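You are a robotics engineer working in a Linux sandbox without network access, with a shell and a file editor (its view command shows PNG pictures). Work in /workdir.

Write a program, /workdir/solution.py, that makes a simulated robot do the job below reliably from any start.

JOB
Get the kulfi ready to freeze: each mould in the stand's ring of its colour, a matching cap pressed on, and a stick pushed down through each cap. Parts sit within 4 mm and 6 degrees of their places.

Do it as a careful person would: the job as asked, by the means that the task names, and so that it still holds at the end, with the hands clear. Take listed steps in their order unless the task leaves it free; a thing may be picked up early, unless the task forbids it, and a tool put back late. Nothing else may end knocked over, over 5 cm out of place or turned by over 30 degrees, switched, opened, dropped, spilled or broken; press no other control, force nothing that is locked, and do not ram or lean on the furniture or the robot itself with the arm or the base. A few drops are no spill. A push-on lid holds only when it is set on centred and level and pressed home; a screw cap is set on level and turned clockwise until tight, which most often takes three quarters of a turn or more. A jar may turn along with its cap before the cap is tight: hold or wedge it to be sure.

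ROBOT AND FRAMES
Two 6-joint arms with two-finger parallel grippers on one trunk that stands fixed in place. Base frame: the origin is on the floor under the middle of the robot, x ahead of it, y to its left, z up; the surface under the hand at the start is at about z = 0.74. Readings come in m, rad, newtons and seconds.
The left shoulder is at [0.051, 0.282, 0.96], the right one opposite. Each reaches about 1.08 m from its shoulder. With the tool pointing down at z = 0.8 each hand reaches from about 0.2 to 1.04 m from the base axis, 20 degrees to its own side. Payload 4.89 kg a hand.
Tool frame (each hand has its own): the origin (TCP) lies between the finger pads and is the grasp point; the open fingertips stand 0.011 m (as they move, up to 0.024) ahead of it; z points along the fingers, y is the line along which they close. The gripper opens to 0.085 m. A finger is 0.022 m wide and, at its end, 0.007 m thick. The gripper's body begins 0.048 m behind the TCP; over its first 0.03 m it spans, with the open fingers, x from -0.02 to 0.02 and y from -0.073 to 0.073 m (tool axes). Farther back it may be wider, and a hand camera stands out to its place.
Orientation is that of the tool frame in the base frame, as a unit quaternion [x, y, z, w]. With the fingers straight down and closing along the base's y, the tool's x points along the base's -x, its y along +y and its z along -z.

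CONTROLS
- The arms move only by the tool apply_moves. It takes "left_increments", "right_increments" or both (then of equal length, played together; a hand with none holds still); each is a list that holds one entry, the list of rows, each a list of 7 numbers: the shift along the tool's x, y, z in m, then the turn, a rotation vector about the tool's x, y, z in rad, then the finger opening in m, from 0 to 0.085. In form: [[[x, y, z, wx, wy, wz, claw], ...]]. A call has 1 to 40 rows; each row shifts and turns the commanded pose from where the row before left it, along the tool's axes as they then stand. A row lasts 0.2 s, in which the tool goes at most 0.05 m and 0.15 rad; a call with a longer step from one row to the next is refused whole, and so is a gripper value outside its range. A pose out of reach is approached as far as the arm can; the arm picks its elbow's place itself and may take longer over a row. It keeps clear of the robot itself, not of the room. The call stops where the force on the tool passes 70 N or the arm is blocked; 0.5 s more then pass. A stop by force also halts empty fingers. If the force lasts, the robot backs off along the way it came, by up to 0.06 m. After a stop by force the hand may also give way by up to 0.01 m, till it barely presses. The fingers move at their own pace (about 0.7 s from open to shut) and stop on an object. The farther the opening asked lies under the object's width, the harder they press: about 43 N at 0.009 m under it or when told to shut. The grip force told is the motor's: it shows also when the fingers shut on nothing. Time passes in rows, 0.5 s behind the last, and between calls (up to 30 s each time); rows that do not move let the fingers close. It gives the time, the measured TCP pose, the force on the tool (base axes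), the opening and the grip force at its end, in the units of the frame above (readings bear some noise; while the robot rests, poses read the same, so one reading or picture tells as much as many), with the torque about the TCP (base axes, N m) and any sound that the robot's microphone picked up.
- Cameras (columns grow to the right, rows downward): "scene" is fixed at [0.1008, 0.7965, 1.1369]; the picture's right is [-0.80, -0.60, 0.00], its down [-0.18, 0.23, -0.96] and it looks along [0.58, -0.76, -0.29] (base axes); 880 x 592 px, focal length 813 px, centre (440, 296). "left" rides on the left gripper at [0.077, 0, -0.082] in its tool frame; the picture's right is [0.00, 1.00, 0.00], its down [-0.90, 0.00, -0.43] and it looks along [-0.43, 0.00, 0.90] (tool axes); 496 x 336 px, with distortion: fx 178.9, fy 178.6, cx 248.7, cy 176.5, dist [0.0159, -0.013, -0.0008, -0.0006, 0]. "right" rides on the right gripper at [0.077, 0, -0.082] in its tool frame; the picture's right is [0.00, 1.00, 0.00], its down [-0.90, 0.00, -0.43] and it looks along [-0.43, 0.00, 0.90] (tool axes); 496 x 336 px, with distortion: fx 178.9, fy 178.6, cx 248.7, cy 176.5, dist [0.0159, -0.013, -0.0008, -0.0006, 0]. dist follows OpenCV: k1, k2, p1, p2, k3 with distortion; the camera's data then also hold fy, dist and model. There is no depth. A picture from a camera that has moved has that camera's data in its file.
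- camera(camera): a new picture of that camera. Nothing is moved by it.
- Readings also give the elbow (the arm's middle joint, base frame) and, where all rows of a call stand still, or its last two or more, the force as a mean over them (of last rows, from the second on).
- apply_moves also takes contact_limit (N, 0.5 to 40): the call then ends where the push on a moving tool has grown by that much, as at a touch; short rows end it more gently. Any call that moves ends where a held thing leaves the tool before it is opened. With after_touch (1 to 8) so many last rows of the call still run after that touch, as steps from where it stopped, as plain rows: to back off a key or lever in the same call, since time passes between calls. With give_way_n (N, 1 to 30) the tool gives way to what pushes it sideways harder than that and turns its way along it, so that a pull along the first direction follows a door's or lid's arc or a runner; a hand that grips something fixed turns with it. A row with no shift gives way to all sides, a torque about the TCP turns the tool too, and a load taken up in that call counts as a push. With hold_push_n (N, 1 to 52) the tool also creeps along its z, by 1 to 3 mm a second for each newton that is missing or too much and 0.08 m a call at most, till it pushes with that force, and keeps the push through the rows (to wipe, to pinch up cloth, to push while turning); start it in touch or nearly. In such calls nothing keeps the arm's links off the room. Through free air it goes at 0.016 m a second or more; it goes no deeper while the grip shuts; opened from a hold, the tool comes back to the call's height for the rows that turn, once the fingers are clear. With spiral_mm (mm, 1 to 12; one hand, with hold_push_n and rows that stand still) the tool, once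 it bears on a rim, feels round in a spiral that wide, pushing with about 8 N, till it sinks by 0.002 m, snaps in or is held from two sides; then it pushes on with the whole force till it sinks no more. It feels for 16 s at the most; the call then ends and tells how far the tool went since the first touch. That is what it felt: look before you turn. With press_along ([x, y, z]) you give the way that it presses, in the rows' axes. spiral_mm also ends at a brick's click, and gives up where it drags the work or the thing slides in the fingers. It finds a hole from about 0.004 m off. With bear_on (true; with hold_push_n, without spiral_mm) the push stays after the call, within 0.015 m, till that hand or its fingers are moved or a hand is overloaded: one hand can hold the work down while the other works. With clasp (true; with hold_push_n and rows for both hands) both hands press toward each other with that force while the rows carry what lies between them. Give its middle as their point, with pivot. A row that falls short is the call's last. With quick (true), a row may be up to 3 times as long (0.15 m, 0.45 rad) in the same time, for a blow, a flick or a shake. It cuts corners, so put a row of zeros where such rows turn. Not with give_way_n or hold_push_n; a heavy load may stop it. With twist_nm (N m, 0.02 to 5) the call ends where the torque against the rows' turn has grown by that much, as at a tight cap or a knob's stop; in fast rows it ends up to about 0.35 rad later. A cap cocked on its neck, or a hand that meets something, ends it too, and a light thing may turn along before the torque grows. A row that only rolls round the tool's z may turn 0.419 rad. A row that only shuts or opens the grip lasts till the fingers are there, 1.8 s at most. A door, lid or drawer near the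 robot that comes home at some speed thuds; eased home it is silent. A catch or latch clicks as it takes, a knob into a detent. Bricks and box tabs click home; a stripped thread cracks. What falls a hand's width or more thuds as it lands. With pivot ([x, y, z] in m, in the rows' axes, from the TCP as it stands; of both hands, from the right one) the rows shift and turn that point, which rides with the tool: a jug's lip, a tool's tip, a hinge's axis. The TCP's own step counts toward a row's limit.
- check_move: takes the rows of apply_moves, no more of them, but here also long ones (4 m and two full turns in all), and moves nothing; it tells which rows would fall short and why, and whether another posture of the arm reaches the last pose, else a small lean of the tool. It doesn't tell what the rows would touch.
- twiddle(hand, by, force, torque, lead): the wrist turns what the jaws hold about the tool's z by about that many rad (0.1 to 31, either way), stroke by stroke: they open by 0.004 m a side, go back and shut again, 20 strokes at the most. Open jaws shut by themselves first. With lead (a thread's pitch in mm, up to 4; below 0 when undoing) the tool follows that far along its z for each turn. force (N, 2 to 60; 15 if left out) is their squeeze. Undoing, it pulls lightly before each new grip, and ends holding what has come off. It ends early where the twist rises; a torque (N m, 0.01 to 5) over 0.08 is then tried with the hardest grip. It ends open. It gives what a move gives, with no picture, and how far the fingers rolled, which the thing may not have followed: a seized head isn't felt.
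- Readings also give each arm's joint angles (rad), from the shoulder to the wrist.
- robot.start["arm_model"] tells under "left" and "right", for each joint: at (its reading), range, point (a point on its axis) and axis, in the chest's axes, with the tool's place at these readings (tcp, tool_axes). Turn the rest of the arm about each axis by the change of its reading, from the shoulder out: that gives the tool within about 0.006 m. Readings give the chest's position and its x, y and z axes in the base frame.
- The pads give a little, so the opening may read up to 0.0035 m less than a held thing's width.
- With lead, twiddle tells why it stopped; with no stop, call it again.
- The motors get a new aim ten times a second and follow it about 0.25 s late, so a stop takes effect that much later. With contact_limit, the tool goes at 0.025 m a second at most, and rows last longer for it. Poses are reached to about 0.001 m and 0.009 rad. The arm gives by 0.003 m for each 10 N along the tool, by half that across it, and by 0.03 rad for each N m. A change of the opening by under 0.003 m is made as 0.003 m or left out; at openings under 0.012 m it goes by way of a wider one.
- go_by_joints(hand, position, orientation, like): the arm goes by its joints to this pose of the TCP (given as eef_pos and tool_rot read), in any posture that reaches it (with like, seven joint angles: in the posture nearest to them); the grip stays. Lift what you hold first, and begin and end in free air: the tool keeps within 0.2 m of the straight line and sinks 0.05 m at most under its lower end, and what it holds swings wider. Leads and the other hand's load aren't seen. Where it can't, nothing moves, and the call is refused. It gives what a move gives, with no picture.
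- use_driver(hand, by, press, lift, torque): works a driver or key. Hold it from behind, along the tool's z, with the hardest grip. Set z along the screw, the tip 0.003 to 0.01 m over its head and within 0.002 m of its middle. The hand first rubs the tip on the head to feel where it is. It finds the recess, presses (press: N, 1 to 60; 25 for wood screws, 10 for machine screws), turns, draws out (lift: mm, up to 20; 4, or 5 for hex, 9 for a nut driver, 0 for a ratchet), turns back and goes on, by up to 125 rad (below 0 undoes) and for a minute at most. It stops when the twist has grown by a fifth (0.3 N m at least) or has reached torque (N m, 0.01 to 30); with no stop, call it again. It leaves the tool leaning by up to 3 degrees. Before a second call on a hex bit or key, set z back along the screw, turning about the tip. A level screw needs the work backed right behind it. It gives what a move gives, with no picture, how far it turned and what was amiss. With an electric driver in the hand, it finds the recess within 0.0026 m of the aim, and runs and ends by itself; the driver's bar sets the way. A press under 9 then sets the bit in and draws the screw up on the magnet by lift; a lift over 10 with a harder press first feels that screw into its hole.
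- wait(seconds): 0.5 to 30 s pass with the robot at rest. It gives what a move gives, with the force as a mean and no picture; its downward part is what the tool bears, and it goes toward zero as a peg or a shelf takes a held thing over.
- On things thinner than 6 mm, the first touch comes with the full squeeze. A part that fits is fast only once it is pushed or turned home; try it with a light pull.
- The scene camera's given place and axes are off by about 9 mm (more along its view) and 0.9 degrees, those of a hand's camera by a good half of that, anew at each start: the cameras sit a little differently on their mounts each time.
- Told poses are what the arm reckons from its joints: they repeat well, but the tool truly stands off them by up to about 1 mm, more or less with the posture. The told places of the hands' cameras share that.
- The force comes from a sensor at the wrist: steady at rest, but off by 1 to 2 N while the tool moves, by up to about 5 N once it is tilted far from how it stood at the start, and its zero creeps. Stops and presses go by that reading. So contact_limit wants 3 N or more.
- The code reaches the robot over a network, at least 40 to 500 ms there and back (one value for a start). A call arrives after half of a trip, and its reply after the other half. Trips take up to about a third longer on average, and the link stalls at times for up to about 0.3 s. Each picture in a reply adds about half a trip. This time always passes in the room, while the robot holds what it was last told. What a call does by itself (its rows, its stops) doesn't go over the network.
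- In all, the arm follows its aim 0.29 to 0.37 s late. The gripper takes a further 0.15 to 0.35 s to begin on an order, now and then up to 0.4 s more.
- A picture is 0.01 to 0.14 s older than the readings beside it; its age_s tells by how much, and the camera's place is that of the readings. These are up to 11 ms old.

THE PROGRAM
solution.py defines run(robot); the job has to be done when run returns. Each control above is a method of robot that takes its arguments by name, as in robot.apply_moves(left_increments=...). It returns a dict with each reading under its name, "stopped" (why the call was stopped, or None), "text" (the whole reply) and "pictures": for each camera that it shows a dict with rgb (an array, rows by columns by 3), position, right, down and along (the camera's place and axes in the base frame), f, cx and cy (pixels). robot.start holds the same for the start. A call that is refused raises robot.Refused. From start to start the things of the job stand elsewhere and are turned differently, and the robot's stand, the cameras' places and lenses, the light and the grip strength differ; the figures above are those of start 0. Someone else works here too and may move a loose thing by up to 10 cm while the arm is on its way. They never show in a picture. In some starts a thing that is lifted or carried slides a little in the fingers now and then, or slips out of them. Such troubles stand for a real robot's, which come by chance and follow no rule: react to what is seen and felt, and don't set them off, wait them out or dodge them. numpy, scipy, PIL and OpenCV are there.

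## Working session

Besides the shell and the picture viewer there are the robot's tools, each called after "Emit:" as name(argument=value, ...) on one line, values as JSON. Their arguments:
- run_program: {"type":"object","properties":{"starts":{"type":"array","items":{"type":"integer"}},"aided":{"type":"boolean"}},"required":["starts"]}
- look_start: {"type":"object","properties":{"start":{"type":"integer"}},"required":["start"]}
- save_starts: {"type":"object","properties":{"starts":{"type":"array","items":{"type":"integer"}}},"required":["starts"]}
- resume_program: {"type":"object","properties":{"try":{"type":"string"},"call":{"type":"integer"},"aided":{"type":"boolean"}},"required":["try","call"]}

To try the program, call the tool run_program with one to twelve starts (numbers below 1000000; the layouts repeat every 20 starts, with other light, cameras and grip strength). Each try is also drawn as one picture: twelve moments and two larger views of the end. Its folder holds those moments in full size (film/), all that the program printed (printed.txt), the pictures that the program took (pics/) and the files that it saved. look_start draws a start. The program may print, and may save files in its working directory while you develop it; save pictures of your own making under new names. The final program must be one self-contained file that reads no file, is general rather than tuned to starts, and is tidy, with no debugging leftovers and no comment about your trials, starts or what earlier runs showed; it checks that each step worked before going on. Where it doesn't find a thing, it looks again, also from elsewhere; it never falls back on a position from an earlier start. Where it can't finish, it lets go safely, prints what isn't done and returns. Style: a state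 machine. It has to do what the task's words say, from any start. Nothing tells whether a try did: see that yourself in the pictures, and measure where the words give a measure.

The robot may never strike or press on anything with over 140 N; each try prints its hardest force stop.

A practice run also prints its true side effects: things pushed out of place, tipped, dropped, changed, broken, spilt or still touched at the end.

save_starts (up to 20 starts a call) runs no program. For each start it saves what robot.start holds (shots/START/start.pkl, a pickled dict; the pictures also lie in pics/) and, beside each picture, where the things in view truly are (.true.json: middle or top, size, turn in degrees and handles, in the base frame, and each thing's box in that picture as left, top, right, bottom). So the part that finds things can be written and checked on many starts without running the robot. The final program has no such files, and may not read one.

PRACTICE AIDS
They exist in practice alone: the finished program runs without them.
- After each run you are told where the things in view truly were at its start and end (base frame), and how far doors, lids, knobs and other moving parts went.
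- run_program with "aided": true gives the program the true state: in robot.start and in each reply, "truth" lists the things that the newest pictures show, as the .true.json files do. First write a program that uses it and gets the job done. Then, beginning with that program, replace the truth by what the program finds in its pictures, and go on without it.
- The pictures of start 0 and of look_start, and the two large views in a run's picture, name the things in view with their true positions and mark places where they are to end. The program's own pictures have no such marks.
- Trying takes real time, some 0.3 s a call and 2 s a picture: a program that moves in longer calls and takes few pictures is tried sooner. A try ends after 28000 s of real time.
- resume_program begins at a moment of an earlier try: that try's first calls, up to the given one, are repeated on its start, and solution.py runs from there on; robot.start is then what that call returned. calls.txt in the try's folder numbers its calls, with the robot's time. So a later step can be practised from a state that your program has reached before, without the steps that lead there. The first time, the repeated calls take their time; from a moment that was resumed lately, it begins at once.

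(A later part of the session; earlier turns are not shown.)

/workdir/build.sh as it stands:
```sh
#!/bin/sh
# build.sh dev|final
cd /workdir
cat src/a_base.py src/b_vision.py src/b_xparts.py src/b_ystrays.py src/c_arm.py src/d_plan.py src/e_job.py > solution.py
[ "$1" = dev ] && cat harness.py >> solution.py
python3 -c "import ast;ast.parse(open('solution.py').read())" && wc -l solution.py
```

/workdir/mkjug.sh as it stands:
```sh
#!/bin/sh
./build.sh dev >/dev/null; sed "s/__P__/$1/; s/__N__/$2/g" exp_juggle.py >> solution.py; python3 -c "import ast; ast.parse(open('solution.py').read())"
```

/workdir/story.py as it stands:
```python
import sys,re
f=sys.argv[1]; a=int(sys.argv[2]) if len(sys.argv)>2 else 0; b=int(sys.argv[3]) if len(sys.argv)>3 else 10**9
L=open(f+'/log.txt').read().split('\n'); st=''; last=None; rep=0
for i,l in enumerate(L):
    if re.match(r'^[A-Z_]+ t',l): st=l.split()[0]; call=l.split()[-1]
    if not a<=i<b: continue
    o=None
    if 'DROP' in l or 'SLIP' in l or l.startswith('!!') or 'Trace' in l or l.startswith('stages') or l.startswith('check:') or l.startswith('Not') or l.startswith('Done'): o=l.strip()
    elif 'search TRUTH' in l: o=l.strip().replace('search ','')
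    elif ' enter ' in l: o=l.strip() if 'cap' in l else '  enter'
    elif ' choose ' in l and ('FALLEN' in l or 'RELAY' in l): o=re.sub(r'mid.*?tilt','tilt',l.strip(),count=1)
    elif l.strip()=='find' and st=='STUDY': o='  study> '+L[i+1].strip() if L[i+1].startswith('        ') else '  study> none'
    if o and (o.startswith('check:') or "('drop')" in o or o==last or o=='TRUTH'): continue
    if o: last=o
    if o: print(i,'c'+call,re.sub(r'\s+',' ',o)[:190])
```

Emit:
run_program(starts=[74,75,76,77,78,79], aided=true)

```text
start 74: the program ran to its end; ended at 504 s after 232 calls; force stops 0; side effects: none; picture: runs/017_start74/film.png
truly, at the start (base frame, m): round kulfi stand middle [0.614, 0.16, 0.79], turned -78.0 degrees; green kulfi mould middle [0.591, 0.517, 0.795], turned -89.0 degrees; kulfi stick middle [0.722, -0.007, 0.81], turned -78.0 degrees; orange kulfi mould middle [0.677, 0.444, 0.795], turned -89.0 degrees; kulfi stick middle [0.73, -0.043, 0.81], turned -78.0 degrees; pink kulfi mould middle [0.593, 0.367, 0.795], turned -89.0 degrees; kulfi stick middle [0.738, -0.078, 0.81], turned -78.0 degrees; green kulfi mould middle [0.592, 0.442, 0.795], turned -89.0 degrees; kulfi stick middle [0.745, -0.113, 0.81], turned -78.0 degrees; orange kulfi mould middle [0.678, 0.369, 0.795], turned -89.0 degrees; kulfi stick middle [0.753, -0.148, 0.81], turned -78.0 degrees; pink kulfi mould middle [0.676, 0.519, 0.795], turned -89.0 degrees; kulfi stick middle [0.761, -0.183, 0.81], turned -78.0 degrees; green kulfi cap middle [0.599, -0.206, 0.758], turned 102.0 degrees; orange kulfi cap middle [0.677, -0.032, 0.758], turned -160.0 degrees; pink kulfi cap middle [0.546, -0.139, 0.758], turned 16.0 degrees
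truly, at the end (base frame, m): round kulfi stand middle [0.614, 0.16, 0.79], turned -78.0 degrees; green kulfi mould middle [0.591, 0.517, 0.795], turned -89.0 degrees; kulfi stick middle [0.722, -0.007, 0.81], turned -78.0 degrees; orange kulfi mould middle [0.677, 0.444, 0.795], turned -89.0 degrees; kulfi stick middle [0.73, -0.043, 0.81], turned -78.0 degrees; pink kulfi mould middle [0.593, 0.367, 0.795], turned -89.0 degrees; kulfi stick middle [0.738, -0.078, 0.81], turned -78.0 degrees; green kulfi mould middle [0.592, 0.442, 0.795], turned -89.0 degrees; kulfi stick middle [0.745, -0.113, 0.81], turned -78.0 degrees; orange kulfi mould middle [0.678, 0.369, 0.795], turned -89.0 degrees; kulfi stick middle [0.753, -0.148, 0.81], turned -78.0 degrees; pink kulfi mould middle [0.676, 0.519, 0.795], turned -89.0 degrees; kulfi stick middle [0.761, -0.183, 0.81], turned -78.0 degrees; green kulfi cap middle [0.564, -0.146, 0.765], turned 127.0 degrees; orange kulfi cap middle [0.677, -0.032, 0.758], turned -160.0 degrees; pink kulfi cap middle [0.589, 0.065, 0.753], turned -131.0 degrees
cap 6 drops

start 75: the program ran to its end; ended at 525 s after 241 calls; force stops 0; side effects: none; picture: runs/017_start75/film.png
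truly, at the start (base frame, m): round kulfi stand middle [0.611, 0.179, 0.79], turned -107.0 degrees; green kulfi mould middle [0.592, 0.51, 0.795], turned -90.0 degrees; kulfi stick middle [0.751, 0.001, 0.81], turned -89.0 degrees; orange kulfi mould middle [0.677, 0.435, 0.795], turned -90.0 degrees; kulfi stick middle [0.751, -0.035, 0.81], turned -89.0 degrees; pink kulfi mould middle [0.592, 0.36, 0.795], turned -90.0 degrees; kulfi stick middle [0.752, -0.071, 0.81], turned -89.0 degrees; green kulfi mould middle [0.592, 0.435, 0.795], turned -90.0 degrees; kulfi stick middle [0.752, -0.107, 0.81], turned -89.0 degrees; orange kulfi mould middle [0.677, 0.36, 0.795], turned -90.0 degrees; kulfi stick middle [0.753, -0.143, 0.81], turned -89.0 degrees; pink kulfi mould middle [0.677, 0.51, 0.795], turned -90.0 degrees; kulfi stick middle [0.753, -0.179, 0.81], turned -89.0 degrees; green kulfi cap middle [0.565, -0.215, 0.756], turned 95.0 degrees; orange kulfi cap middle [0.695, 0.011, 0.758], turned 152.0 degrees; pink kulfi cap middle [0.554, -0.083, 0.758], turned -122.0 degrees
truly, at the end (base frame, m): round kulfi stand middle [0.611, 0.179, 0.79], turned -107.0 degrees; green kulfi mould middle [0.592, 0.51, 0.795], turned -90.0 degrees; kulfi stick middle [0.751, 0.001, 0.81], turned -89.0 degrees; orange kulfi mould middle [0.677, 0.435, 0.795], turned -90.0 degrees; kulfi stick middle [0.751, -0.035, 0.81], turned -89.0 degrees; pink kulfi mould middle [0.592, 0.36, 0.795], turned -90.0 degrees; kulfi stick middle [0.752, -0.071, 0.81], turned -89.0 degrees; green kulfi mould middle [0.592, 0.435, 0.795], turned -90.0 degrees; kulfi stick middle [0.752, -0.107, 0.81], turned -89.0 degrees; orange kulfi mould middle [0.677, 0.36, 0.795], turned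 -90.0 degrees; kulfi stick middle [0.753, -0.143, 0.81], turned -89.0 degrees; pink kulfi mould middle [0.677, 0.51, 0.795], turned -90.0 degrees; kulfi stick middle [0.753, -0.179, 0.81], turned -89.0 degrees; green kulfi cap middle [0.399, 0.048, 0.75], turned 167.0 degrees; orange kulfi cap middle [0.695, 0.011, 0.758], turned 152.0 degrees; pink kulfi cap middle [0.578, 0.001, 0.766], turned -119.0 degrees
cap 6 drops

start 76: the program ran to its end; ended at 761 s after 304 calls; force stops 0; side effects: none; picture: runs/017_start76/film.png
truly, at the start (base frame, m): round kulfi stand middle [0.729, 0.101, 0.79], turned -89.0 degrees; green kulfi mould middle [0.7, 0.41, 0.795], turned -89.0 degrees; kulfi stick middle [0.84, -0.1, 0.81], turned -90.0 degrees; orange kulfi mould middle [0.786, 0.337, 0.795], turned -89.0 degrees; kulfi stick middle [0.84, -0.136, 0.81], turned -90.0 degrees; pink kulfi mould middle [0.702, 0.26, 0.795], turned -89.0 degrees; kulfi stick middle [0.84, -0.172, 0.81], turned -90.0 degrees; green kulfi mould middle [0.701, 0.335, 0.795], turned -89.0 degrees; kulfi stick middle [0.84, -0.208, 0.81], turned -90.0 degrees; orange kulfi mould middle [0.787, 0.262, 0.795], turned -89.0 degrees; kulfi stick middle [0.84, -0.244, 0.81], turned -90.0 degrees; pink kulfi mould middle [0.785, 0.412, 0.795], turned -89.0 degrees; kulfi stick middle [0.84, -0.28, 0.81], turned -90.0 degrees; green kulfi cap middle [0.677, -0.268, 0.758], turned 90.0 degrees; orange kulfi cap middle [0.749, -0.059, 0.756], turned -173.0 degrees; pink kulfi cap middle [0.677, -0.19, 0.758], turned 90.0 degrees
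truly, at the end (base frame, m): 
cap 6 drops

start 77: the program ran to its end; ended at 839 s after 404 calls; force stops 0; side effects: none; picture: runs/017_start77/film.png
truly, at the start (base frame, m): round kulfi stand middle [0.654, 0.219, 0.79], turned -99.0 degrees; green kulfi mould middle [0.642, 0.56, 0.795], turned -90.0 degrees; kulfi stick middle [0.797, 0.05, 0.81], turned -87.0 degrees; orange kulfi mould middle [0.727, 0.485, 0.795], turned -90.0 degrees; kulfi stick middle [0.798, 0.014, 0.81], turned -87.0 degrees; pink kulfi mould middle [0.642, 0.41, 0.795], turned -90.0 degrees; kulfi stick middle [0.8, -0.022, 0.81], turned -87.0 degrees; green kulfi mould middle [0.642, 0.485, 0.795], turned -90.0 degrees; kulfi stick middle [0.802, -0.058, 0.81], turned -87.0 degrees; orange kulfi mould middle [0.727, 0.41, 0.795], turned -90.0 degrees; kulfi stick middle [0.804, -0.094, 0.81], turned -87.0 degrees; pink kulfi mould middle [0.727, 0.56, 0.795], turned -90.0 degrees; kulfi stick middle [0.806, -0.13, 0.81], turned -87.0 degrees; green kulfi cap middle [0.641, -0.172, 0.757], turned 77.0 degrees; orange kulfi cap middle [0.739, 0.059, 0.758], turned -80.0 degrees; pink kulfi cap middle [0.625, -0.041, 0.758], turned -165.0 degrees
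truly, at the end (base frame, m): round kulfi stand middle [0.654, 0.219, 0.79], turned -99.0 degrees; kulfi stick middle [0.797, 0.05, 0.81], turned -87.0 degrees; kulfi stick middle [0.798, 0.014, 0.81], turned -87.0 degrees; kulfi stick middle [0.8, -0.022, 0.81], turned -87.0 degrees; kulfi stick middle [0.802, -0.058, 0.81], turned -87.0 degrees; kulfi stick middle [0.804, -0.094, 0.81], turned -87.0 degrees; green kulfi cap middle [0.445, -0.15, 0.75], turned 75.0 degrees; orange kulfi cap middle [0.747, 0.042, 0.758], turned -74.0 degrees; pink kulfi cap middle [0.658, 0.092, 0.754], turned 64.0 degrees; green kulfi cap middle [0.807, 0.098, 0.755], turned -6.0 degrees; orange kulfi cap middle [0.466, 0.037, 0.75], turned -86.0 degrees; pink kulfi cap middle [0.69, 0.173, 0.755], turned 131.0 degrees; wooden mould holder middle [0.685, 0.485, 0.779], turned -90.0 degrees
cap 6 drops

start 78: the program ran to its end; ended at 745 s after 351 calls; force stops 0; side effects: none; picture: runs/017_start78/film.png
truly, at the start (base frame, m): round kulfi stand middle [0.598, 0.186, 0.79], turned -104.0 degrees; green kulfi mould middle [0.591, 0.51, 0.795], turned -89.0 degrees; kulfi stick middle [0.74, 0.0, 0.81], turned -90.0 degrees; orange kulfi mould middle [0.677, 0.436, 0.795], turned -89.0 degrees; kulfi stick middle [0.74, -0.036, 0.81], turned -90.0 degrees; pink kulfi mould middle [0.593, 0.36, 0.795], turned -89.0 degrees; kulfi stick middle [0.74, -0.072, 0.81], turned -90.0 degrees; green kulfi mould middle [0.592, 0.435, 0.795], turned -89.0 degrees; kulfi stick middle [0.74, -0.108, 0.81], turned -90.0 degrees; orange kulfi mould middle [0.678, 0.361, 0.795], turned -89.0 degrees; kulfi stick middle [0.74, -0.144, 0.81], turned -90.0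 degrees; pink kulfi mould middle [0.676, 0.511, 0.795], turned -89.0 degrees; kulfi stick middle [0.74, -0.18, 0.81], turned -90.0 degrees; green kulfi cap middle [0.581, -0.214, 0.757], turned -140.0 degrees; orange kulfi cap middle [0.655, 0.007, 0.758], turned -85.0 degrees; pink kulfi cap middle [0.577, -0.09, 0.758], turned 90.0 degrees
truly, at the end (base frame, m): round kulfi stand middle [0.598, 0.186, 0.79], turned -104.0 degrees; green kulfi mould middle [0.591, 0.51, 0.795], turned -89.0 degrees; kulfi stick middle [0.74, 0.0, 0.81], turned -90.0 degrees; orange kulfi mould middle [0.677, 0.436, 0.795], turned -89.0 degrees; kulfi stick middle [0.74, -0.036, 0.81], turned -90.0 degrees; pink kulfi mould middle [0.593, 0.36, 0.795], turned -89.0 degrees; kulfi stick middle [0.74, -0.072, 0.81], turned -90.0 degrees; green kulfi mould middle [0.592, 0.435, 0.795], turned -89.0 degrees; kulfi stick middle [0.74, -0.108, 0.81], turned -90.0 degrees; orange kulfi mould middle [0.678, 0.361, 0.795], turned -89.0 degrees; kulfi stick middle [0.74, -0.144, 0.81], turned -90.0 degrees; pink kulfi mould middle [0.676, 0.511, 0.795], turned -89.0 degrees; kulfi stick middle [0.74, -0.18, 0.81], turned -90.0 degrees; green kulfi cap middle [0.561, -0.288, 0.75], turned -151.0 degrees; orange kulfi cap middle [0.621, 0.078, 0.75], turned -173.0 degrees; pink kulfi cap middle [0.641, 0.035, 0.757], turned 14.0 degrees
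cap 6 drops

start 79: the program ran to its end; ended at 698 s after 319 calls; force stops 0; side effects: none; picture: runs/017_start79/film.png
truly, at the start (base frame, m): round kulfi stand middle [0.685, 0.186, 0.79], turned -94.0 degrees; green kulfi mould middle [0.642, 0.51, 0.795], turned -90.0 degrees; kulfi stick middle [0.79, 0.0, 0.81], turned -90.0 degrees; orange kulfi mould middle [0.727, 0.435, 0.795], turned -90.0 degrees; kulfi stick middle [0.79, -0.036, 0.81], turned -90.0 degrees; pink kulfi mould middle [0.642, 0.36, 0.795], turned -90.0 degrees; kulfi stick middle [0.79, -0.072, 0.81], turned -90.0 degrees; green kulfi mould middle [0.642, 0.435, 0.795], turned -90.0 degrees; kulfi stick middle [0.79, -0.108, 0.81], turned -90.0 degrees; orange kulfi mould middle [0.727, 0.36, 0.795], turned -90.0 degrees; kulfi stick middle [0.79, -0.144, 0.81], turned -90.0 degrees; pink kulfi mould middle [0.727, 0.51, 0.795], turned -90.0 degrees; kulfi stick middle [0.79, -0.18, 0.81], turned -90.0 degrees; green kulfi cap middle [0.62, -0.199, 0.758], turned 120.0 degrees; orange kulfi cap middle [0.655, 0.05, 0.754], turned -90.0 degrees; pink kulfi cap middle [0.6, -0.127, 0.758], turned 91.0 degrees
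truly, at the end (base frame, m): 
cap 6 drops
```

```bash
cd /workdir; for s in 74 75 76 77 78 79; do echo == $s; python3 story.py runs/017_start$s | cut -c1-175; done
```

```text
== 74
52 c60 DROP pink cap at [ 0.56 -0.129 0.9255] None 129.7
84 c93 DROP green cap at [ 0.5541 -0.1231 0.9255] None 200.4
116 c128 DROP pink cap at [0.5779 0.0474 0.9255] None 277.1
148 c161 DROP green cap at [ 0.542 -0.1586 0.9255] None 346.4
179 c192 DROP green cap at [ 0.5588 -0.1417 0.9255] None 415.4
209 c225 ALL DROPS DONE
215 c230 Not done: pink ring 1 has no mould; green ring 2 has no mould; orange ring 3 has no mould; pink ring 4 has no mould; green ring 5 has no mould; orange ring 6 has no m
216 c230 stages [0, 0, 0, 0, 0, 0] {(1, 0): 0, (1, 1): 0}
== 75
51 c61 DROP pink cap at [0.5665 0.003 0.9261] None 132.3
83 c93 DROP pink cap at [ 0.5541 -0.0685 0.9261] None 204.3
115 c128 DROP pink cap at [ 0.5472 -0.0907 0.9261] None 280.6
147 c162 DROP pink cap at [ 0.5508 -0.0687 0.9261] None 354.1
178 c199 DROP green cap at [ 0.5527 -0.0573 0.9261] None 436
208 c234 ALL DROPS DONE
214 c239 Not done: pink ring 1 has no mould; green ring 2 has no mould; orange ring 3 has no mould; pink ring 4 has no mould; green ring 5 has no mould; orange ring 6 has no m
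215 c239 stages [0, 0, 0, 0, 0, 0] {(1, 0): 0, (1, 1): 0, (1, 4): 0}
== 76
51 c65 DROP orange cap at [0.7219 0.0381 0.9257] None 152.9
82 c97 DROP green cap at [0.6926 0.0252 0.9257] None 229.7
112 c121 TRUTH orange cap [0.749, -0.059, 0.756] 14;
120 c141  study> 0.51 green cap mid [0.707 0.048 0.824] axis [ 0.13 0.05 -0.99] tilt 172 FALLEN err [-0.1 -1.2 -7.6] ttilt 0
126 c141 enter green cap mid [0.708 0.048 0.824] axis [0.01 0.02 1. ] tilt 2 FALLEN err [0.0 -1.2 -0.4] ttilt 0
129 c153 choose right green cap tilt 2 FALLEN err [0.0 -1.2 -0.4] ttilt 0 ring 1 lean 0 depth -0 shut 0.004 RELAY back [0.0134 0.0244 0.9996]
162 c176 DROP green cap at [ 0.6646 -0.0745 0.9258] None 444.5
194 c209 DROP pink cap at [ 0.6756 -0.0649 0.9257] None 524.5
219 c230 TRUTH green cap [0.697, -0.016, 0.752] 154; orange cap [0.749, -0.059, 0.756] 14;
240 c262 DROP pink cap at [ 0.6703 -0.0555 0.9257] None 657
270 c297 ALL DROPS DONE
276 c302 Not done: pink ring 1 has no mould; green ring 2 has no mould; orange ring 3 has no mould; pink ring 4 has no mould; green ring 5 has no mould; orange ring 6 has no m
277 c302 stages [0, 0, 0, 0, 0, 0] {(1, 2): 0, (1, 4): 0, (1, 1): 1, (1, 0): 0, (1, 3): 0}
== 77
52 c61 DROP orange cap at [0.6559 0.087 0.9266] None 120.3
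84 c94 DROP pink cap at [0.6656 0.0637 0.9266] None 186
116 c125 DROP pink cap at [0.6959 0.0347 0.9266] None 251.9
148 c160 DROP green cap at [0.6652 0.0513 0.9266] None 322.1
171 c184 !! Setback('the orange cap does not stand where it was seen')
207 c216 TRUTH green cap [0.664, 0.049, 0.764] 17; pink cap [0.658, 0.092, 0.754] 11;
215 c237  study> 0.92 orange cap mid [0.728 0.107 0.755] axis [ 0.06 0.06 -1. ] tilt 175 FALLEN
221 c237 enter orange cap mid [0.728 0.107 0.755] axis [-0. -0. -1.] tilt 180 FALLEN
224 c249 choose left orange cap tilt 180 FALLEN ring 2 lean 3.142 depth 0.006 shut 0.042 RELAY back [0. 0. 1.]
244 c262  study> 1.08 orange cap mid [0.445 0.049 0.756] axis [ 0. 0.04 -1. ] tilt 178 FALLEN
250 c262 enter orange cap mid [0.445 0.049 0.756] axis [-0. -0. -1.] tilt 180 FALLEN
253 c274 choose left orange cap tilt 180 FALLEN ring 2 lean -2.35 depth 0.006 shut 0.042 RELAY back [0.1841 0.6872 0.7027]
273 c289  study> 1.11 orange cap mid [0.466 0.037 0.747] axis [-0.03 0. 1. ] tilt 2 FALLEN
279 c289 enter orange cap mid [0.466 0.037 0.745] axis [ 0. -0.01 1. ] tilt 0
299 c313 DROP pink cap at [0.6719 0.1272 0.9266] None 658.8
329 c338 TRUTH green cap [0.663, 0.049, 0.764] 17; pink cap [0.658, 0.092, 0.755] 11;
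337 c359  study> 0.42 pink cap mid [0.691 0.173 0.758] axis [-0.25 0.16 0.96] tilt 17 FALLEN
350 c371  study> 0.10 pink cap mid [0.923 0.098 0.819] axis [ 0.94 -0.23 0.26] tilt 75 FALLEN
354 c384 enter pink cap mid [0.69 0.175 0.758] axis [-0.26 0.12 0.96] tilt 17 FALLEN
372 c396 ALL DROPS DONE
378 c402 Not done: pink ring 1 has no mould; green ring 2 has no mould; orange ring 3 has no mould; pink ring 4 has no mould; green ring 5 has no mould; orange ring 6 has no m
379 c402 stages [0, 0, 0, 0, 0, 0] {(1, 2): 3, (1, 3): 0, (1, 0): 0, (1, 4): 0, (1, 1): 0}
== 78
51 c60 DROP pink cap at [ 0.644 -0.0507 0.9259] None 126.3
83 c92 DROP orange cap at [ 0.6523 -0.1289 0.9259] None 191.7
108 c114 TRUTH green cap [0.581, -0.214, 0.757] 19;
129 c146 DROP orange cap at [0.6237 0.0343 0.9259] None 307.1
154 c167 TRUTH green cap [0.581, -0.214, 0.757] 19; orange cap [0.63, 0.066, 0.75] 180;
175 c196 DROP pink cap at [ 0.6529 -0.1775 0.9259] None 419.5
200 c222 TRUTH green cap [0.581, -0.214, 0.757] 19; orange cap [0.63, 0.066, 0.75] 180;
221 c255 DROP pink cap at [0.6202 0.0376 0.9259] None 542
246 c279 TRUTH green cap [0.581, -0.214, 0.757] 18; orange cap [0.621, 0.078, 0.75] 180; pink cap [0.641, 0.035, 0.757] 18;
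256 c300 !! Setback('the green cap does not stand where it was seen')
292 c344 ALL DROPS DONE
298 c349 Not done: pink ring 1 has no mould; green ring 2 has no mould; orange ring 3 has no mould; pink ring 4 has no mould; green ring 5 has no mould; orange ring 6 has no m
299 c349 stages [0, 0, 0, 0, 0, 0] {(1, 0): 0, (1, 2): 0, (1, 4): 1}
== 79
52 c60 DROP green cap at [ 0.6216 -0.195 0.9266] None 122.3
84 c92 DROP green cap at [0.6861 0.0393 0.9266] None 189.6
116 c124 DROP pink cap at [0.664 0.0022 0.9266] None 258.7
148 c160 DROP pink cap at [ 0.6521 -0.0077 0.9266] None 330.6
179 c195 DROP pink cap at [ 0.6322 -0.2012 0.9266] None 402.1
200 c215 !! Setback('the pink cap does not stand where it was seen')
244 c262  study> 0.95 pink cap mid [ 0.618 -0.154 0.765] axis [0.18 0.16 0.97] tilt 14 FALLEN
250 c262 enter pink cap mid [ 0.618 -0.154 0.765] axis [-0. -0. -1.] tilt 180 FALLEN
253 c276 choose left pink cap tilt 180 FALLEN ring 0 lean -2.35 depth 0.006 shut 0.042 RELAY back [-0.5031 0.5031 0.7027]
273 c291  study> 1.09 pink cap mid [0.493 0.122 0.747] axis [ 0.04 -0. 1. ] tilt 2 FALLEN
279 c291 enter pink cap mid [0.493 0.122 0.745] axis [0.02 0. 1. ] tilt 1
298 c313 ALL DROPS DONE
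304 c317 Not done: pink ring 1 has no mould; green ring 2 has no mould; orange ring 3 has no mould; pink ring 4 has no mould; green ring 5 has no mould; orange ring 6 has no m
305 c317 stages [0, 0, 0, 0, 0, 0] {(1, 1): 0, (1, 4): 0, (1, 0): 1, (1, 3): 1, (1, 2): 0}
```

```bash
cd /workdir; ./mkjug.sh "(0.35,0,0.65)" 4
```

```text
(no output)
```

Emit:
run_program(starts=[80,81,82,83,84,85,86,87], aided=true)

```text
start 80: the program ran to its end; ended at 698 s after 288 calls; force stops 0; side effects: none; picture: runs/018_start80/film.png
truly, at the start (base frame, m): round kulfi stand middle [0.58, 0.134, 0.79], turned -89.0 degrees; green kulfi mould middle [0.542, 0.46, 0.795], turned -90.0 degrees; kulfi stick middle [0.69, -0.05, 0.81], turned -90.0 degrees; orange kulfi mould middle [0.627, 0.385, 0.795], turned -90.0 degrees; kulfi stick middle [0.69, -0.086, 0.81], turned -90.0 degrees; pink kulfi mould middle [0.542, 0.31, 0.795], turned -90.0 degrees; kulfi stick middle [0.69, -0.122, 0.81], turned -90.0 degrees; green kulfi mould middle [0.542, 0.385, 0.795], turned -90.0 degrees; kulfi stick middle [0.69, -0.158, 0.81], turned -90.0 degrees; orange kulfi mould middle [0.627, 0.31, 0.795], turned -90.0 degrees; kulfi stick middle [0.69, -0.194, 0.81], turned -90.0 degrees; pink kulfi mould middle [0.627, 0.46, 0.795], turned -90.0 degrees; kulfi stick middle [0.69, -0.23, 0.81], turned -90.0 degrees; green kulfi cap middle [0.514, -0.248, 0.758], turned 156.0 degrees; orange kulfi cap middle [0.589, -0.01, 0.756], turned 72.0 degrees; pink kulfi cap middle [0.527, -0.14, 0.758], turned 90.0 degrees
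truly, at the end (base frame, m): round kulfi stand middle [0.58, 0.132, 0.79], turned -88.0 degrees; green kulfi mould middle [0.542, 0.46, 0.795], turned -90.0 degrees; kulfi stick middle [0.69, -0.05, 0.81], turned -90.0 degrees; orange kulfi mould middle [0.627, 0.385, 0.795], turned -90.0 degrees; kulfi stick middle [0.69, -0.086, 0.81], turned -90.0 degrees; pink kulfi mould middle [0.593, 0.233, 0.757], turned -107.0 degrees; kulfi stick middle [0.69, -0.122, 0.81], turned -90.0 degrees; green kulfi mould middle [0.542, 0.385, 0.795], turned -90.0 degrees; kulfi stick middle [0.69, -0.158, 0.81], turned -90.0 degrees; orange kulfi mould middle [0.628, 0.311, 0.795], turned -90.0 degrees; kulfi stick middle [0.69, -0.194, 0.81], turned -90.0 degrees; pink kulfi mould middle [0.628, 0.462, 0.795], turned 5.0 degrees; kulfi stick middle [0.69, -0.23, 0.81], turned -90.0 degrees; green kulfi cap middle [0.514, -0.248, 0.758], turned 156.0 degrees; orange kulfi cap middle [0.589, -0.01, 0.756], turned 72.0 degrees; pink kulfi cap middle [0.527, -0.14, 0.758], turned 90.0 degrees
mould 5 drops

start 81: the program ran to its end; ended at 1317 s after 507 calls; force stops 0; side effects: none; picture: runs/018_start81/film.png
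truly, at the start (base frame, m): round kulfi stand middle [0.58, 0.239, 0.79], turned -90.0 degrees; green kulfi mould middle [0.542, 0.56, 0.795], turned -90.0 degrees; kulfi stick middle [0.69, 0.05, 0.81], turned -90.0 degrees; orange kulfi mould middle [0.627, 0.485, 0.795], turned -90.0 degrees; kulfi stick middle [0.69, 0.014, 0.81], turned -90.0 degrees; pink kulfi mould middle [0.542, 0.41, 0.795], turned -90.0 degrees; kulfi stick middle [0.69, -0.022, 0.81], turned -90.0 degrees; green kulfi mould middle [0.542, 0.485, 0.795], turned -90.0 degrees; kulfi stick middle [0.69, -0.058, 0.81], turned -90.0 degrees; orange kulfi mould middle [0.627, 0.41, 0.795], turned -90.0 degrees; kulfi stick middle [0.69, -0.094, 0.81], turned -90.0 degrees; pink kulfi mould middle [0.627, 0.56, 0.795], turned -90.0 degrees; kulfi stick middle [0.69, -0.13, 0.81], turned -90.0 degrees; green kulfi cap middle [0.48, -0.15, 0.755], turned 116.0 degrees; orange kulfi cap middle [0.643, 0.092, 0.755], turned -72.0 degrees; pink kulfi cap middle [0.497, -0.025, 0.758], turned 161.0 degrees
truly, at the end (base frame, m): round kulfi stand middle [0.58, 0.239, 0.79], turned -90.0 degrees; green kulfi mould middle [0.542, 0.56, 0.795], turned -90.0 degrees; kulfi stick middle [0.38, 0.15, 0.743], turned 1.0 degrees; orange kulfi mould middle [0.627, 0.485, 0.795], turned -90.0 degrees; kulfi stick middle [0.69, 0.014, 0.81], turned -90.0 degrees; pink kulfi mould middle [0.542, 0.41, 0.795], turned -90.0 degrees; kulfi stick middle [0.69, -0.022, 0.81], turned -90.0 degrees; green kulfi mould middle [0.542, 0.485, 0.795], turned -90.0 degrees; kulfi stick middle [0.69, -0.058, 0.81], turned -90.0 degrees; orange kulfi mould middle [0.627, 0.41, 0.795], turned -90.0 degrees; kulfi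 stick middle [0.69, -0.094, 0.81], turned -90.0 degrees; pink kulfi mould middle [0.627, 0.56, 0.795], turned -90.0 degrees; kulfi stick middle [0.69, -0.13, 0.81], turned -90.0 degrees; green kulfi cap middle [0.48, -0.151, 0.755], turned 116.0 degrees; orange kulfi cap middle [0.642, 0.093, 0.755], turned -72.0 degrees; pink kulfi cap middle [0.497, -0.025, 0.758], turned 161.0 degrees
stick 5 drops

start 82: the program ran to its end; ended at 2672 s after 1141 calls; force stops 0; side effects: none; picture: runs/018_start82/film.png
truly, at the start (base frame, m): round kulfi stand middle [0.634, 0.217, 0.79], turned -86.0 degrees; green kulfi mould middle [0.588, 0.566, 0.795], turned -87.0 degrees; kulfi stick middle [0.74, 0.042, 0.81], turned -86.0 degrees; orange kulfi mould middle [0.677, 0.496, 0.795], turned -87.0 degrees; kulfi stick middle [0.743, 0.006, 0.81], turned -86.0 degrees; pink kulfi mould middle [0.596, 0.416, 0.795], turned -87.0 degrees; kulfi stick middle [0.745, -0.029, 0.81], turned -86.0 degrees; green kulfi mould middle [0.592, 0.491, 0.795], turned -87.0 degrees; kulfi stick middle [0.748, -0.065, 0.81], turned -86.0 degrees; orange kulfi mould middle [0.681, 0.421, 0.795], turned -87.0 degrees; kulfi stick middle [0.75, -0.101, 0.81], turned -86.0 degrees; pink kulfi mould middle [0.673, 0.571, 0.795], turned -87.0 degrees; kulfi stick middle [0.753, -0.137, 0.81], turned -86.0 degrees; green kulfi cap middle [0.589, -0.137, 0.758], turned 94.0 degrees; orange kulfi cap middle [0.669, 0.021, 0.758], turned 139.0 degrees; pink kulfi cap middle [0.584, -0.059, 0.758], turned 94.0 degrees
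truly, at the end (base frame, m): round kulfi stand middle [0.634, 0.217, 0.79], turned -86.0 degrees; green kulfi mould middle [0.588, 0.566, 0.795], turned -87.0 degrees; kulfi stick middle [0.425, -0.051, 0.743], turned 180.0 degrees; orange kulfi mould middle [0.677, 0.496, 0.795], turned -87.0 degrees; kulfi stick middle [0.742, 0.006, 0.81], turned -86.0 degrees; pink kulfi mould middle [0.596, 0.416, 0.795], turned -87.0 degrees; kulfi stick middle [0.745, -0.03, 0.81], turned -86.0 degrees; green kulfi mould middle [0.592, 0.491, 0.795], turned -87.0 degrees; kulfi stick middle [0.748, -0.066, 0.81], turned -86.0 degrees; orange kulfi mould middle [0.681, 0.421, 0.795], turned -87.0 degrees; kulfi stick middle [0.751, -0.102, 0.81], turned -86.0 degrees; pink kulfi mould middle [0.673, 0.571, 0.795], turned -87.0 degrees; kulfi stick middle [0.753, -0.138, 0.81], turned -86.0 degrees; green kulfi cap middle [0.59, -0.138, 0.758], turned 94.0 degrees; orange kulfi cap middle [0.669, 0.02, 0.758], turned 139.0 degrees; pink kulfi cap middle [0.584, -0.06, 0.758], turned 94.0 degrees
stick 5 drops

start 83: the program ran to its end; ended at 2512 s after 994 calls; force stops 0; side effects: none; picture: runs/018_start83/film.png
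truly, at the start (base frame, m): round kulfi stand middle [0.544, 0.154, 0.79], turned -92.0 degrees; green kulfi mould middle [0.542, 0.51, 0.795], turned -90.0 degrees; kulfi stick middle [0.69, 0.0, 0.81], turned -90.0 degrees; orange kulfi mould middle [0.627, 0.435, 0.795], turned -90.0 degrees; kulfi stick middle [0.69, -0.036, 0.81], turned -90.0 degrees; pink kulfi mould middle [0.542, 0.36, 0.795], turned -90.0 degrees; kulfi stick middle [0.69, -0.072, 0.81], turned -90.0 degrees; green kulfi mould middle [0.542, 0.435, 0.795], turned -90.0 degrees; kulfi stick middle [0.69, -0.108, 0.81], turned -90.0 degrees; orange kulfi mould middle [0.627, 0.36, 0.795], turned -90.0 degrees; kulfi stick middle [0.69, -0.144, 0.81], turned -90.0 degrees; pink kulfi mould middle [0.627, 0.51, 0.795], turned -90.0 degrees; kulfi stick middle [0.69, -0.18, 0.81], turned -90.0 degrees; green kulfi cap middle [0.491, -0.204, 0.755], turned 113.0 degrees; orange kulfi cap middle [0.607, -0.012, 0.758], turned 90.0 degrees; pink kulfi cap middle [0.514, -0.086, 0.758], turned -147.0 degrees
truly, at the end (base frame, m): round kulfi stand middle [0.544, 0.154, 0.79], turned -92.0 degrees; green kulfi mould middle [0.542, 0.51, 0.795], turned -90.0 degrees; kulfi stick middle [0.379, 0.049, 0.743], turned 0.0 degrees; orange kulfi mould middle [0.627, 0.435, 0.795], turned -90.0 degrees; kulfi stick middle [0.68, 0.16, 0.743], turned -39.0 degrees; pink kulfi mould middle [0.542, 0.36, 0.795], turned -90.0 degrees; kulfi stick middle [0.69, -0.072, 0.81], turned -90.0 degrees; green kulfi mould middle [0.542, 0.435, 0.795], turned -90.0 degrees; kulfi stick middle [0.69, -0.108, 0.81], turned -90.0 degrees; orange kulfi mould middle [0.627, 0.36, 0.795], turned -90.0 degrees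; kulfi stick middle [0.69, -0.144, 0.81], turned -90.0 degrees; pink kulfi mould middle [0.627, 0.51, 0.795], turned -90.0 degrees; kulfi stick middle [0.69, -0.18, 0.81], turned -90.0 degrees; green kulfi cap middle [0.491, -0.204, 0.755], turned 113.0 degrees; orange kulfi cap middle [0.607, -0.013, 0.758], turned 90.0 degrees; pink kulfi cap middle [0.514, -0.087, 0.758], turned -147.0 degrees
stick 5 drops

start 84: the program ran to its end; ended at 1600 s after 604 calls; force stops 0; side effects: none; picture: runs/018_start84/film.png
truly, at the start (base frame, m): round kulfi stand middle [0.581, 0.184, 0.79], turned -89.0 degrees; green kulfi mould middle [0.536, 0.522, 0.795], turned -89.0 degrees; kulfi stick middle [0.691, -0.005, 0.81], turned -91.0 degrees; orange kulfi mould middle [0.623, 0.449, 0.795], turned -89.0 degrees; kulfi stick middle [0.69, -0.041, 0.81], turned -91.0 degrees; pink kulfi mould middle [0.539, 0.372, 0.795], turned -89.0 degrees; kulfi stick middle [0.69, -0.077, 0.81], turned -91.0 degrees; green kulfi mould middle [0.538, 0.447, 0.795], turned -89.0 degrees; kulfi stick middle [0.689, -0.113, 0.81], turned -91.0 degrees; orange kulfi mould middle [0.624, 0.374, 0.795], turned -89.0 degrees; kulfi stick middle [0.688, -0.149, 0.81], turned -91.0 degrees; pink kulfi mould middle [0.621, 0.524, 0.795], turned -89.0 degrees; kulfi stick middle [0.687, -0.185, 0.81], turned -91.0 degrees; green kulfi cap middle [0.482, -0.211, 0.755], turned 66.0 degrees; orange kulfi cap middle [0.641, 0.005, 0.758], turned -67.0 degrees; pink kulfi cap middle [0.531, -0.115, 0.758], turned 70.0 degrees
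truly, at the end (base frame, m): round kulfi stand middle [0.581, 0.184, 0.79], turned -89.0 degrees; green kulfi mould middle [0.536, 0.522, 0.795], turned -89.0 degrees; kulfi stick middle [0.382, 0.05, 0.743], turned -180.0 degrees; orange kulfi mould middle [0.623, 0.449, 0.795], turned -89.0 degrees; kulfi stick middle [0.69, -0.041, 0.81], turned -91.0 degrees; pink kulfi mould middle [0.539, 0.372, 0.795], turned -89.0 degrees; kulfi stick middle [0.689, -0.077, 0.81], turned -91.0 degrees; green kulfi mould middle [0.538, 0.447, 0.795], turned -89.0 degrees; kulfi stick middle [0.688, -0.113, 0.81], turned -91.0 degrees; orange kulfi mould middle [0.624, 0.374, 0.795], turned -89.0 degrees; kulfi stick middle [0.687, -0.149, 0.81], turned -91.0 degrees; pink kulfi mould middle [0.621, 0.524, 0.795], turned -89.0 degrees; kulfi stick middle [0.686, -0.185, 0.81], turned -91.0 degrees; green kulfi cap middle [0.482, -0.212, 0.755], turned 66.0 degrees; orange kulfi cap middle [0.639, 0.004, 0.758], turned -67.0 degrees; pink kulfi cap middle [0.531, -0.115, 0.758], turned 70.0 degrees
stick 5 drops

start 85: the program ran to its end; ended at 1229 s after 407 calls; force stops 0; side effects: none; picture: runs/018_start85/film.png
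truly, at the start (base frame, m): round kulfi stand middle [0.688, 0.147, 0.79], turned -87.0 degrees; green kulfi mould middle [0.634, 0.465, 0.795], turned -86.0 degrees; kulfi stick middle [0.79, -0.05, 0.81], turned -90.0 degrees; orange kulfi mould middle [0.725, 0.397, 0.795], turned -86.0 degrees; kulfi stick middle [0.79, -0.086, 0.81], turned -90.0 degrees; pink kulfi mould middle [0.646, 0.315, 0.795], turned -86.0 degrees; kulfi stick middle [0.79, -0.122, 0.81], turned -90.0 degrees; green kulfi mould middle [0.64, 0.39, 0.795], turned -86.0 degrees; kulfi stick middle [0.79, -0.158, 0.81], turned -90.0 degrees; orange kulfi mould middle [0.73, 0.322, 0.795], turned -86.0 degrees; kulfi stick middle [0.79, -0.194, 0.81], turned -90.0 degrees; pink kulfi mould middle [0.719, 0.471, 0.795], turned -86.0 degrees; kulfi stick middle [0.79, -0.23, 0.81], turned -90.0 degrees; green kulfi cap middle [0.837, -0.173, 0.755], turned 82.0 degrees; orange kulfi cap middle [0.718, -0.007, 0.755], turned 5.0 degrees; pink kulfi cap middle [0.792, 0.0, 0.754], turned 89.0 degrees
truly, at the end (base frame, m): round kulfi stand middle [0.688, 0.147, 0.79], turned -87.0 degrees; green kulfi mould middle [0.634, 0.465, 0.795], turned -86.0 degrees; kulfi stick middle [0.788, -0.059, 0.81], turned -87.0 degrees; orange kulfi mould middle [0.725, 0.397, 0.795], turned -86.0 degrees; kulfi stick middle [0.791, -0.093, 0.81], turned -90.0 degrees; pink kulfi mould middle [0.646, 0.315, 0.795], turned -86.0 degrees; kulfi stick middle [0.791, -0.131, 0.81], turned -87.0 degrees; green kulfi mould middle [0.64, 0.39, 0.795], turned -86.0 degrees; kulfi stick middle [0.478, 0.049, 0.743], turned 179.0 degrees; orange kulfi mould middle [0.73, 0.322, 0.795], turned -86.0 degrees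; kulfi stick middle [0.794, -0.203, 0.81], turned -87.0 degrees; pink kulfi mould middle [0.719, 0.471, 0.795], turned -86.0 degrees; kulfi stick middle [0.796, -0.239, 0.81], turned -87.0 degrees; green kulfi cap middle [0.84, -0.178, 0.755], turned 87.0 degrees; orange kulfi cap middle [0.718, -0.009, 0.754], turned 4.0 degrees; pink kulfi cap middle [0.792, 0.0, 0.75], turned 88.0 degrees
stick 5 drops

start 86: the program ran to its end; ended at 721 s after 302 calls; force stops 0; side effects: none; picture: runs/018_start86/film.png
truly, at the start (base frame, m): round kulfi stand middle [0.545, 0.139, 0.79], turned -99.0 degrees; green kulfi mould middle [0.554, 0.469, 0.795], turned -92.0 degrees; kulfi stick middle [0.69, -0.05, 0.81], turned -90.0 degrees; orange kulfi mould middle [0.635, 0.39, 0.795], turned -92.0 degrees; kulfi stick middle [0.69, -0.086, 0.81], turned -90.0 degrees; pink kulfi mould middle [0.547, 0.319, 0.795], turned -92.0 degrees; kulfi stick middle [0.69, -0.122, 0.81], turned -90.0 degrees; green kulfi mould middle [0.55, 0.394, 0.795], turned -92.0 degrees; kulfi stick middle [0.69, -0.158, 0.81], turned -90.0 degrees; orange kulfi mould middle [0.632, 0.315, 0.795], turned -92.0 degrees; kulfi stick middle [0.69, -0.194, 0.81], turned -90.0 degrees; pink kulfi mould middle [0.638, 0.465, 0.795], turned -92.0 degrees; kulfi stick middle [0.69, -0.23, 0.81], turned -90.0 degrees; green kulfi cap middle [0.504, -0.234, 0.758], turned -145.0 degrees; orange kulfi cap middle [0.608, -0.016, 0.757], turned -99.0 degrees; pink kulfi cap middle [0.527, -0.14, 0.758], turned 90.0 degrees
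truly, at the end (base frame, m): round kulfi stand middle [0.544, 0.136, 0.79], turned -99.0 degrees; green kulfi mould middle [0.565, 0.529, 0.795], turned -93.0 degrees; kulfi stick middle [0.69, -0.05, 0.81], turned -90.0 degrees; orange kulfi mould middle [0.644, 0.449, 0.795], turned -94.0 degrees; kulfi stick middle [0.69, -0.086, 0.81], turned -90.0 degrees; pink kulfi mould middle [0.379, 0.049, 0.757], turned 27.0 degrees; kulfi stick middle [0.69, -0.122, 0.81], turned -90.0 degrees; green kulfi mould middle [0.56, 0.454, 0.795], turned -93.0 degrees; kulfi stick middle [0.69, -0.158, 0.81], turned -90.0 degrees; orange kulfi mould middle [0.639, 0.374, 0.795], turned -95.0 degrees; kulfi stick middle [0.69, -0.194, 0.81], turned -90.0 degrees; pink kulfi mould middle [0.648, 0.523, 0.795], turned -34.0 degrees; kulfi stick middle [0.69, -0.23, 0.81], turned -90.0 degrees; green kulfi cap middle [0.504, -0.234, 0.758], turned -145.0 degrees; orange kulfi cap middle [0.608, -0.016, 0.757], turned -99.0 degrees; pink kulfi cap middle [0.527, -0.14, 0.758], turned 90.0 degrees
mould 5 drops

start 87: the program ran to its end; ended at 1670 s after 656 calls; force stops 0; side effects: none; picture: runs/018_start87/film.png
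truly, at the start (base frame, m): round kulfi stand middle [0.549, 0.223, 0.79], turned -99.0 degrees; green kulfi mould middle [0.542, 0.56, 0.795], turned -90.0 degrees; kulfi stick middle [0.677, 0.056, 0.81], turned -89.0 degrees; orange kulfi mould middle [0.627, 0.485, 0.795], turned -90.0 degrees; kulfi stick middle [0.677, 0.02, 0.81], turned -89.0 degrees; pink kulfi mould middle [0.542, 0.41, 0.795], turned -90.0 degrees; kulfi stick middle [0.678, -0.016, 0.81], turned -89.0 degrees; green kulfi mould middle [0.542, 0.485, 0.795], turned -90.0 degrees; kulfi stick middle [0.678, -0.052, 0.81], turned -89.0 degrees; orange kulfi mould middle [0.627, 0.41, 0.795], turned -90.0 degrees; kulfi stick middle [0.679, -0.088, 0.81], turned -89.0 degrees; pink kulfi mould middle [0.627, 0.56, 0.795], turned -90.0 degrees; kulfi stick middle [0.679, -0.124, 0.81], turned -89.0 degrees; green kulfi cap middle [0.498, -0.116, 0.758], turned -60.0 degrees; orange kulfi cap middle [0.63, 0.045, 0.758], turned 73.0 degrees; pink kulfi cap middle [0.515, -0.036, 0.758], turned 91.0 degrees
truly, at the end (base frame, m): round kulfi stand middle [0.549, 0.223, 0.79], turned -99.0 degrees; green kulfi mould middle [0.542, 0.56, 0.795], turned -90.0 degrees; kulfi stick middle [0.677, 0.056, 0.81], turned -89.0 degrees; orange kulfi mould middle [0.627, 0.485, 0.795], turned -90.0 degrees; kulfi stick middle [0.379, -0.049, 0.743], turned -180.0 degrees; pink kulfi mould middle [0.542, 0.41, 0.795], turned -90.0 degrees; kulfi stick middle [0.678, -0.016, 0.81], turned -89.0 degrees; green kulfi mould middle [0.542, 0.485, 0.795], turned -90.0 degrees; kulfi stick middle [0.679, -0.052, 0.81], turned -89.0 degrees; orange kulfi mould middle [0.627, 0.41, 0.795], turned -90.0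 degrees; kulfi stick middle [0.679, -0.088, 0.81], turned -89.0 degrees; pink kulfi mould middle [0.627, 0.56, 0.795], turned -90.0 degrees; kulfi stick middle [0.68, -0.124, 0.81], turned -89.0 degrees; green kulfi cap middle [0.498, -0.116, 0.758], turned -60.0 degrees; orange kulfi cap middle [0.596, 0.042, 0.758], turned 87.0 degrees; pink kulfi cap middle [0.515, -0.036, 0.758], turned 91.0 degrees
stick 5 drops
```

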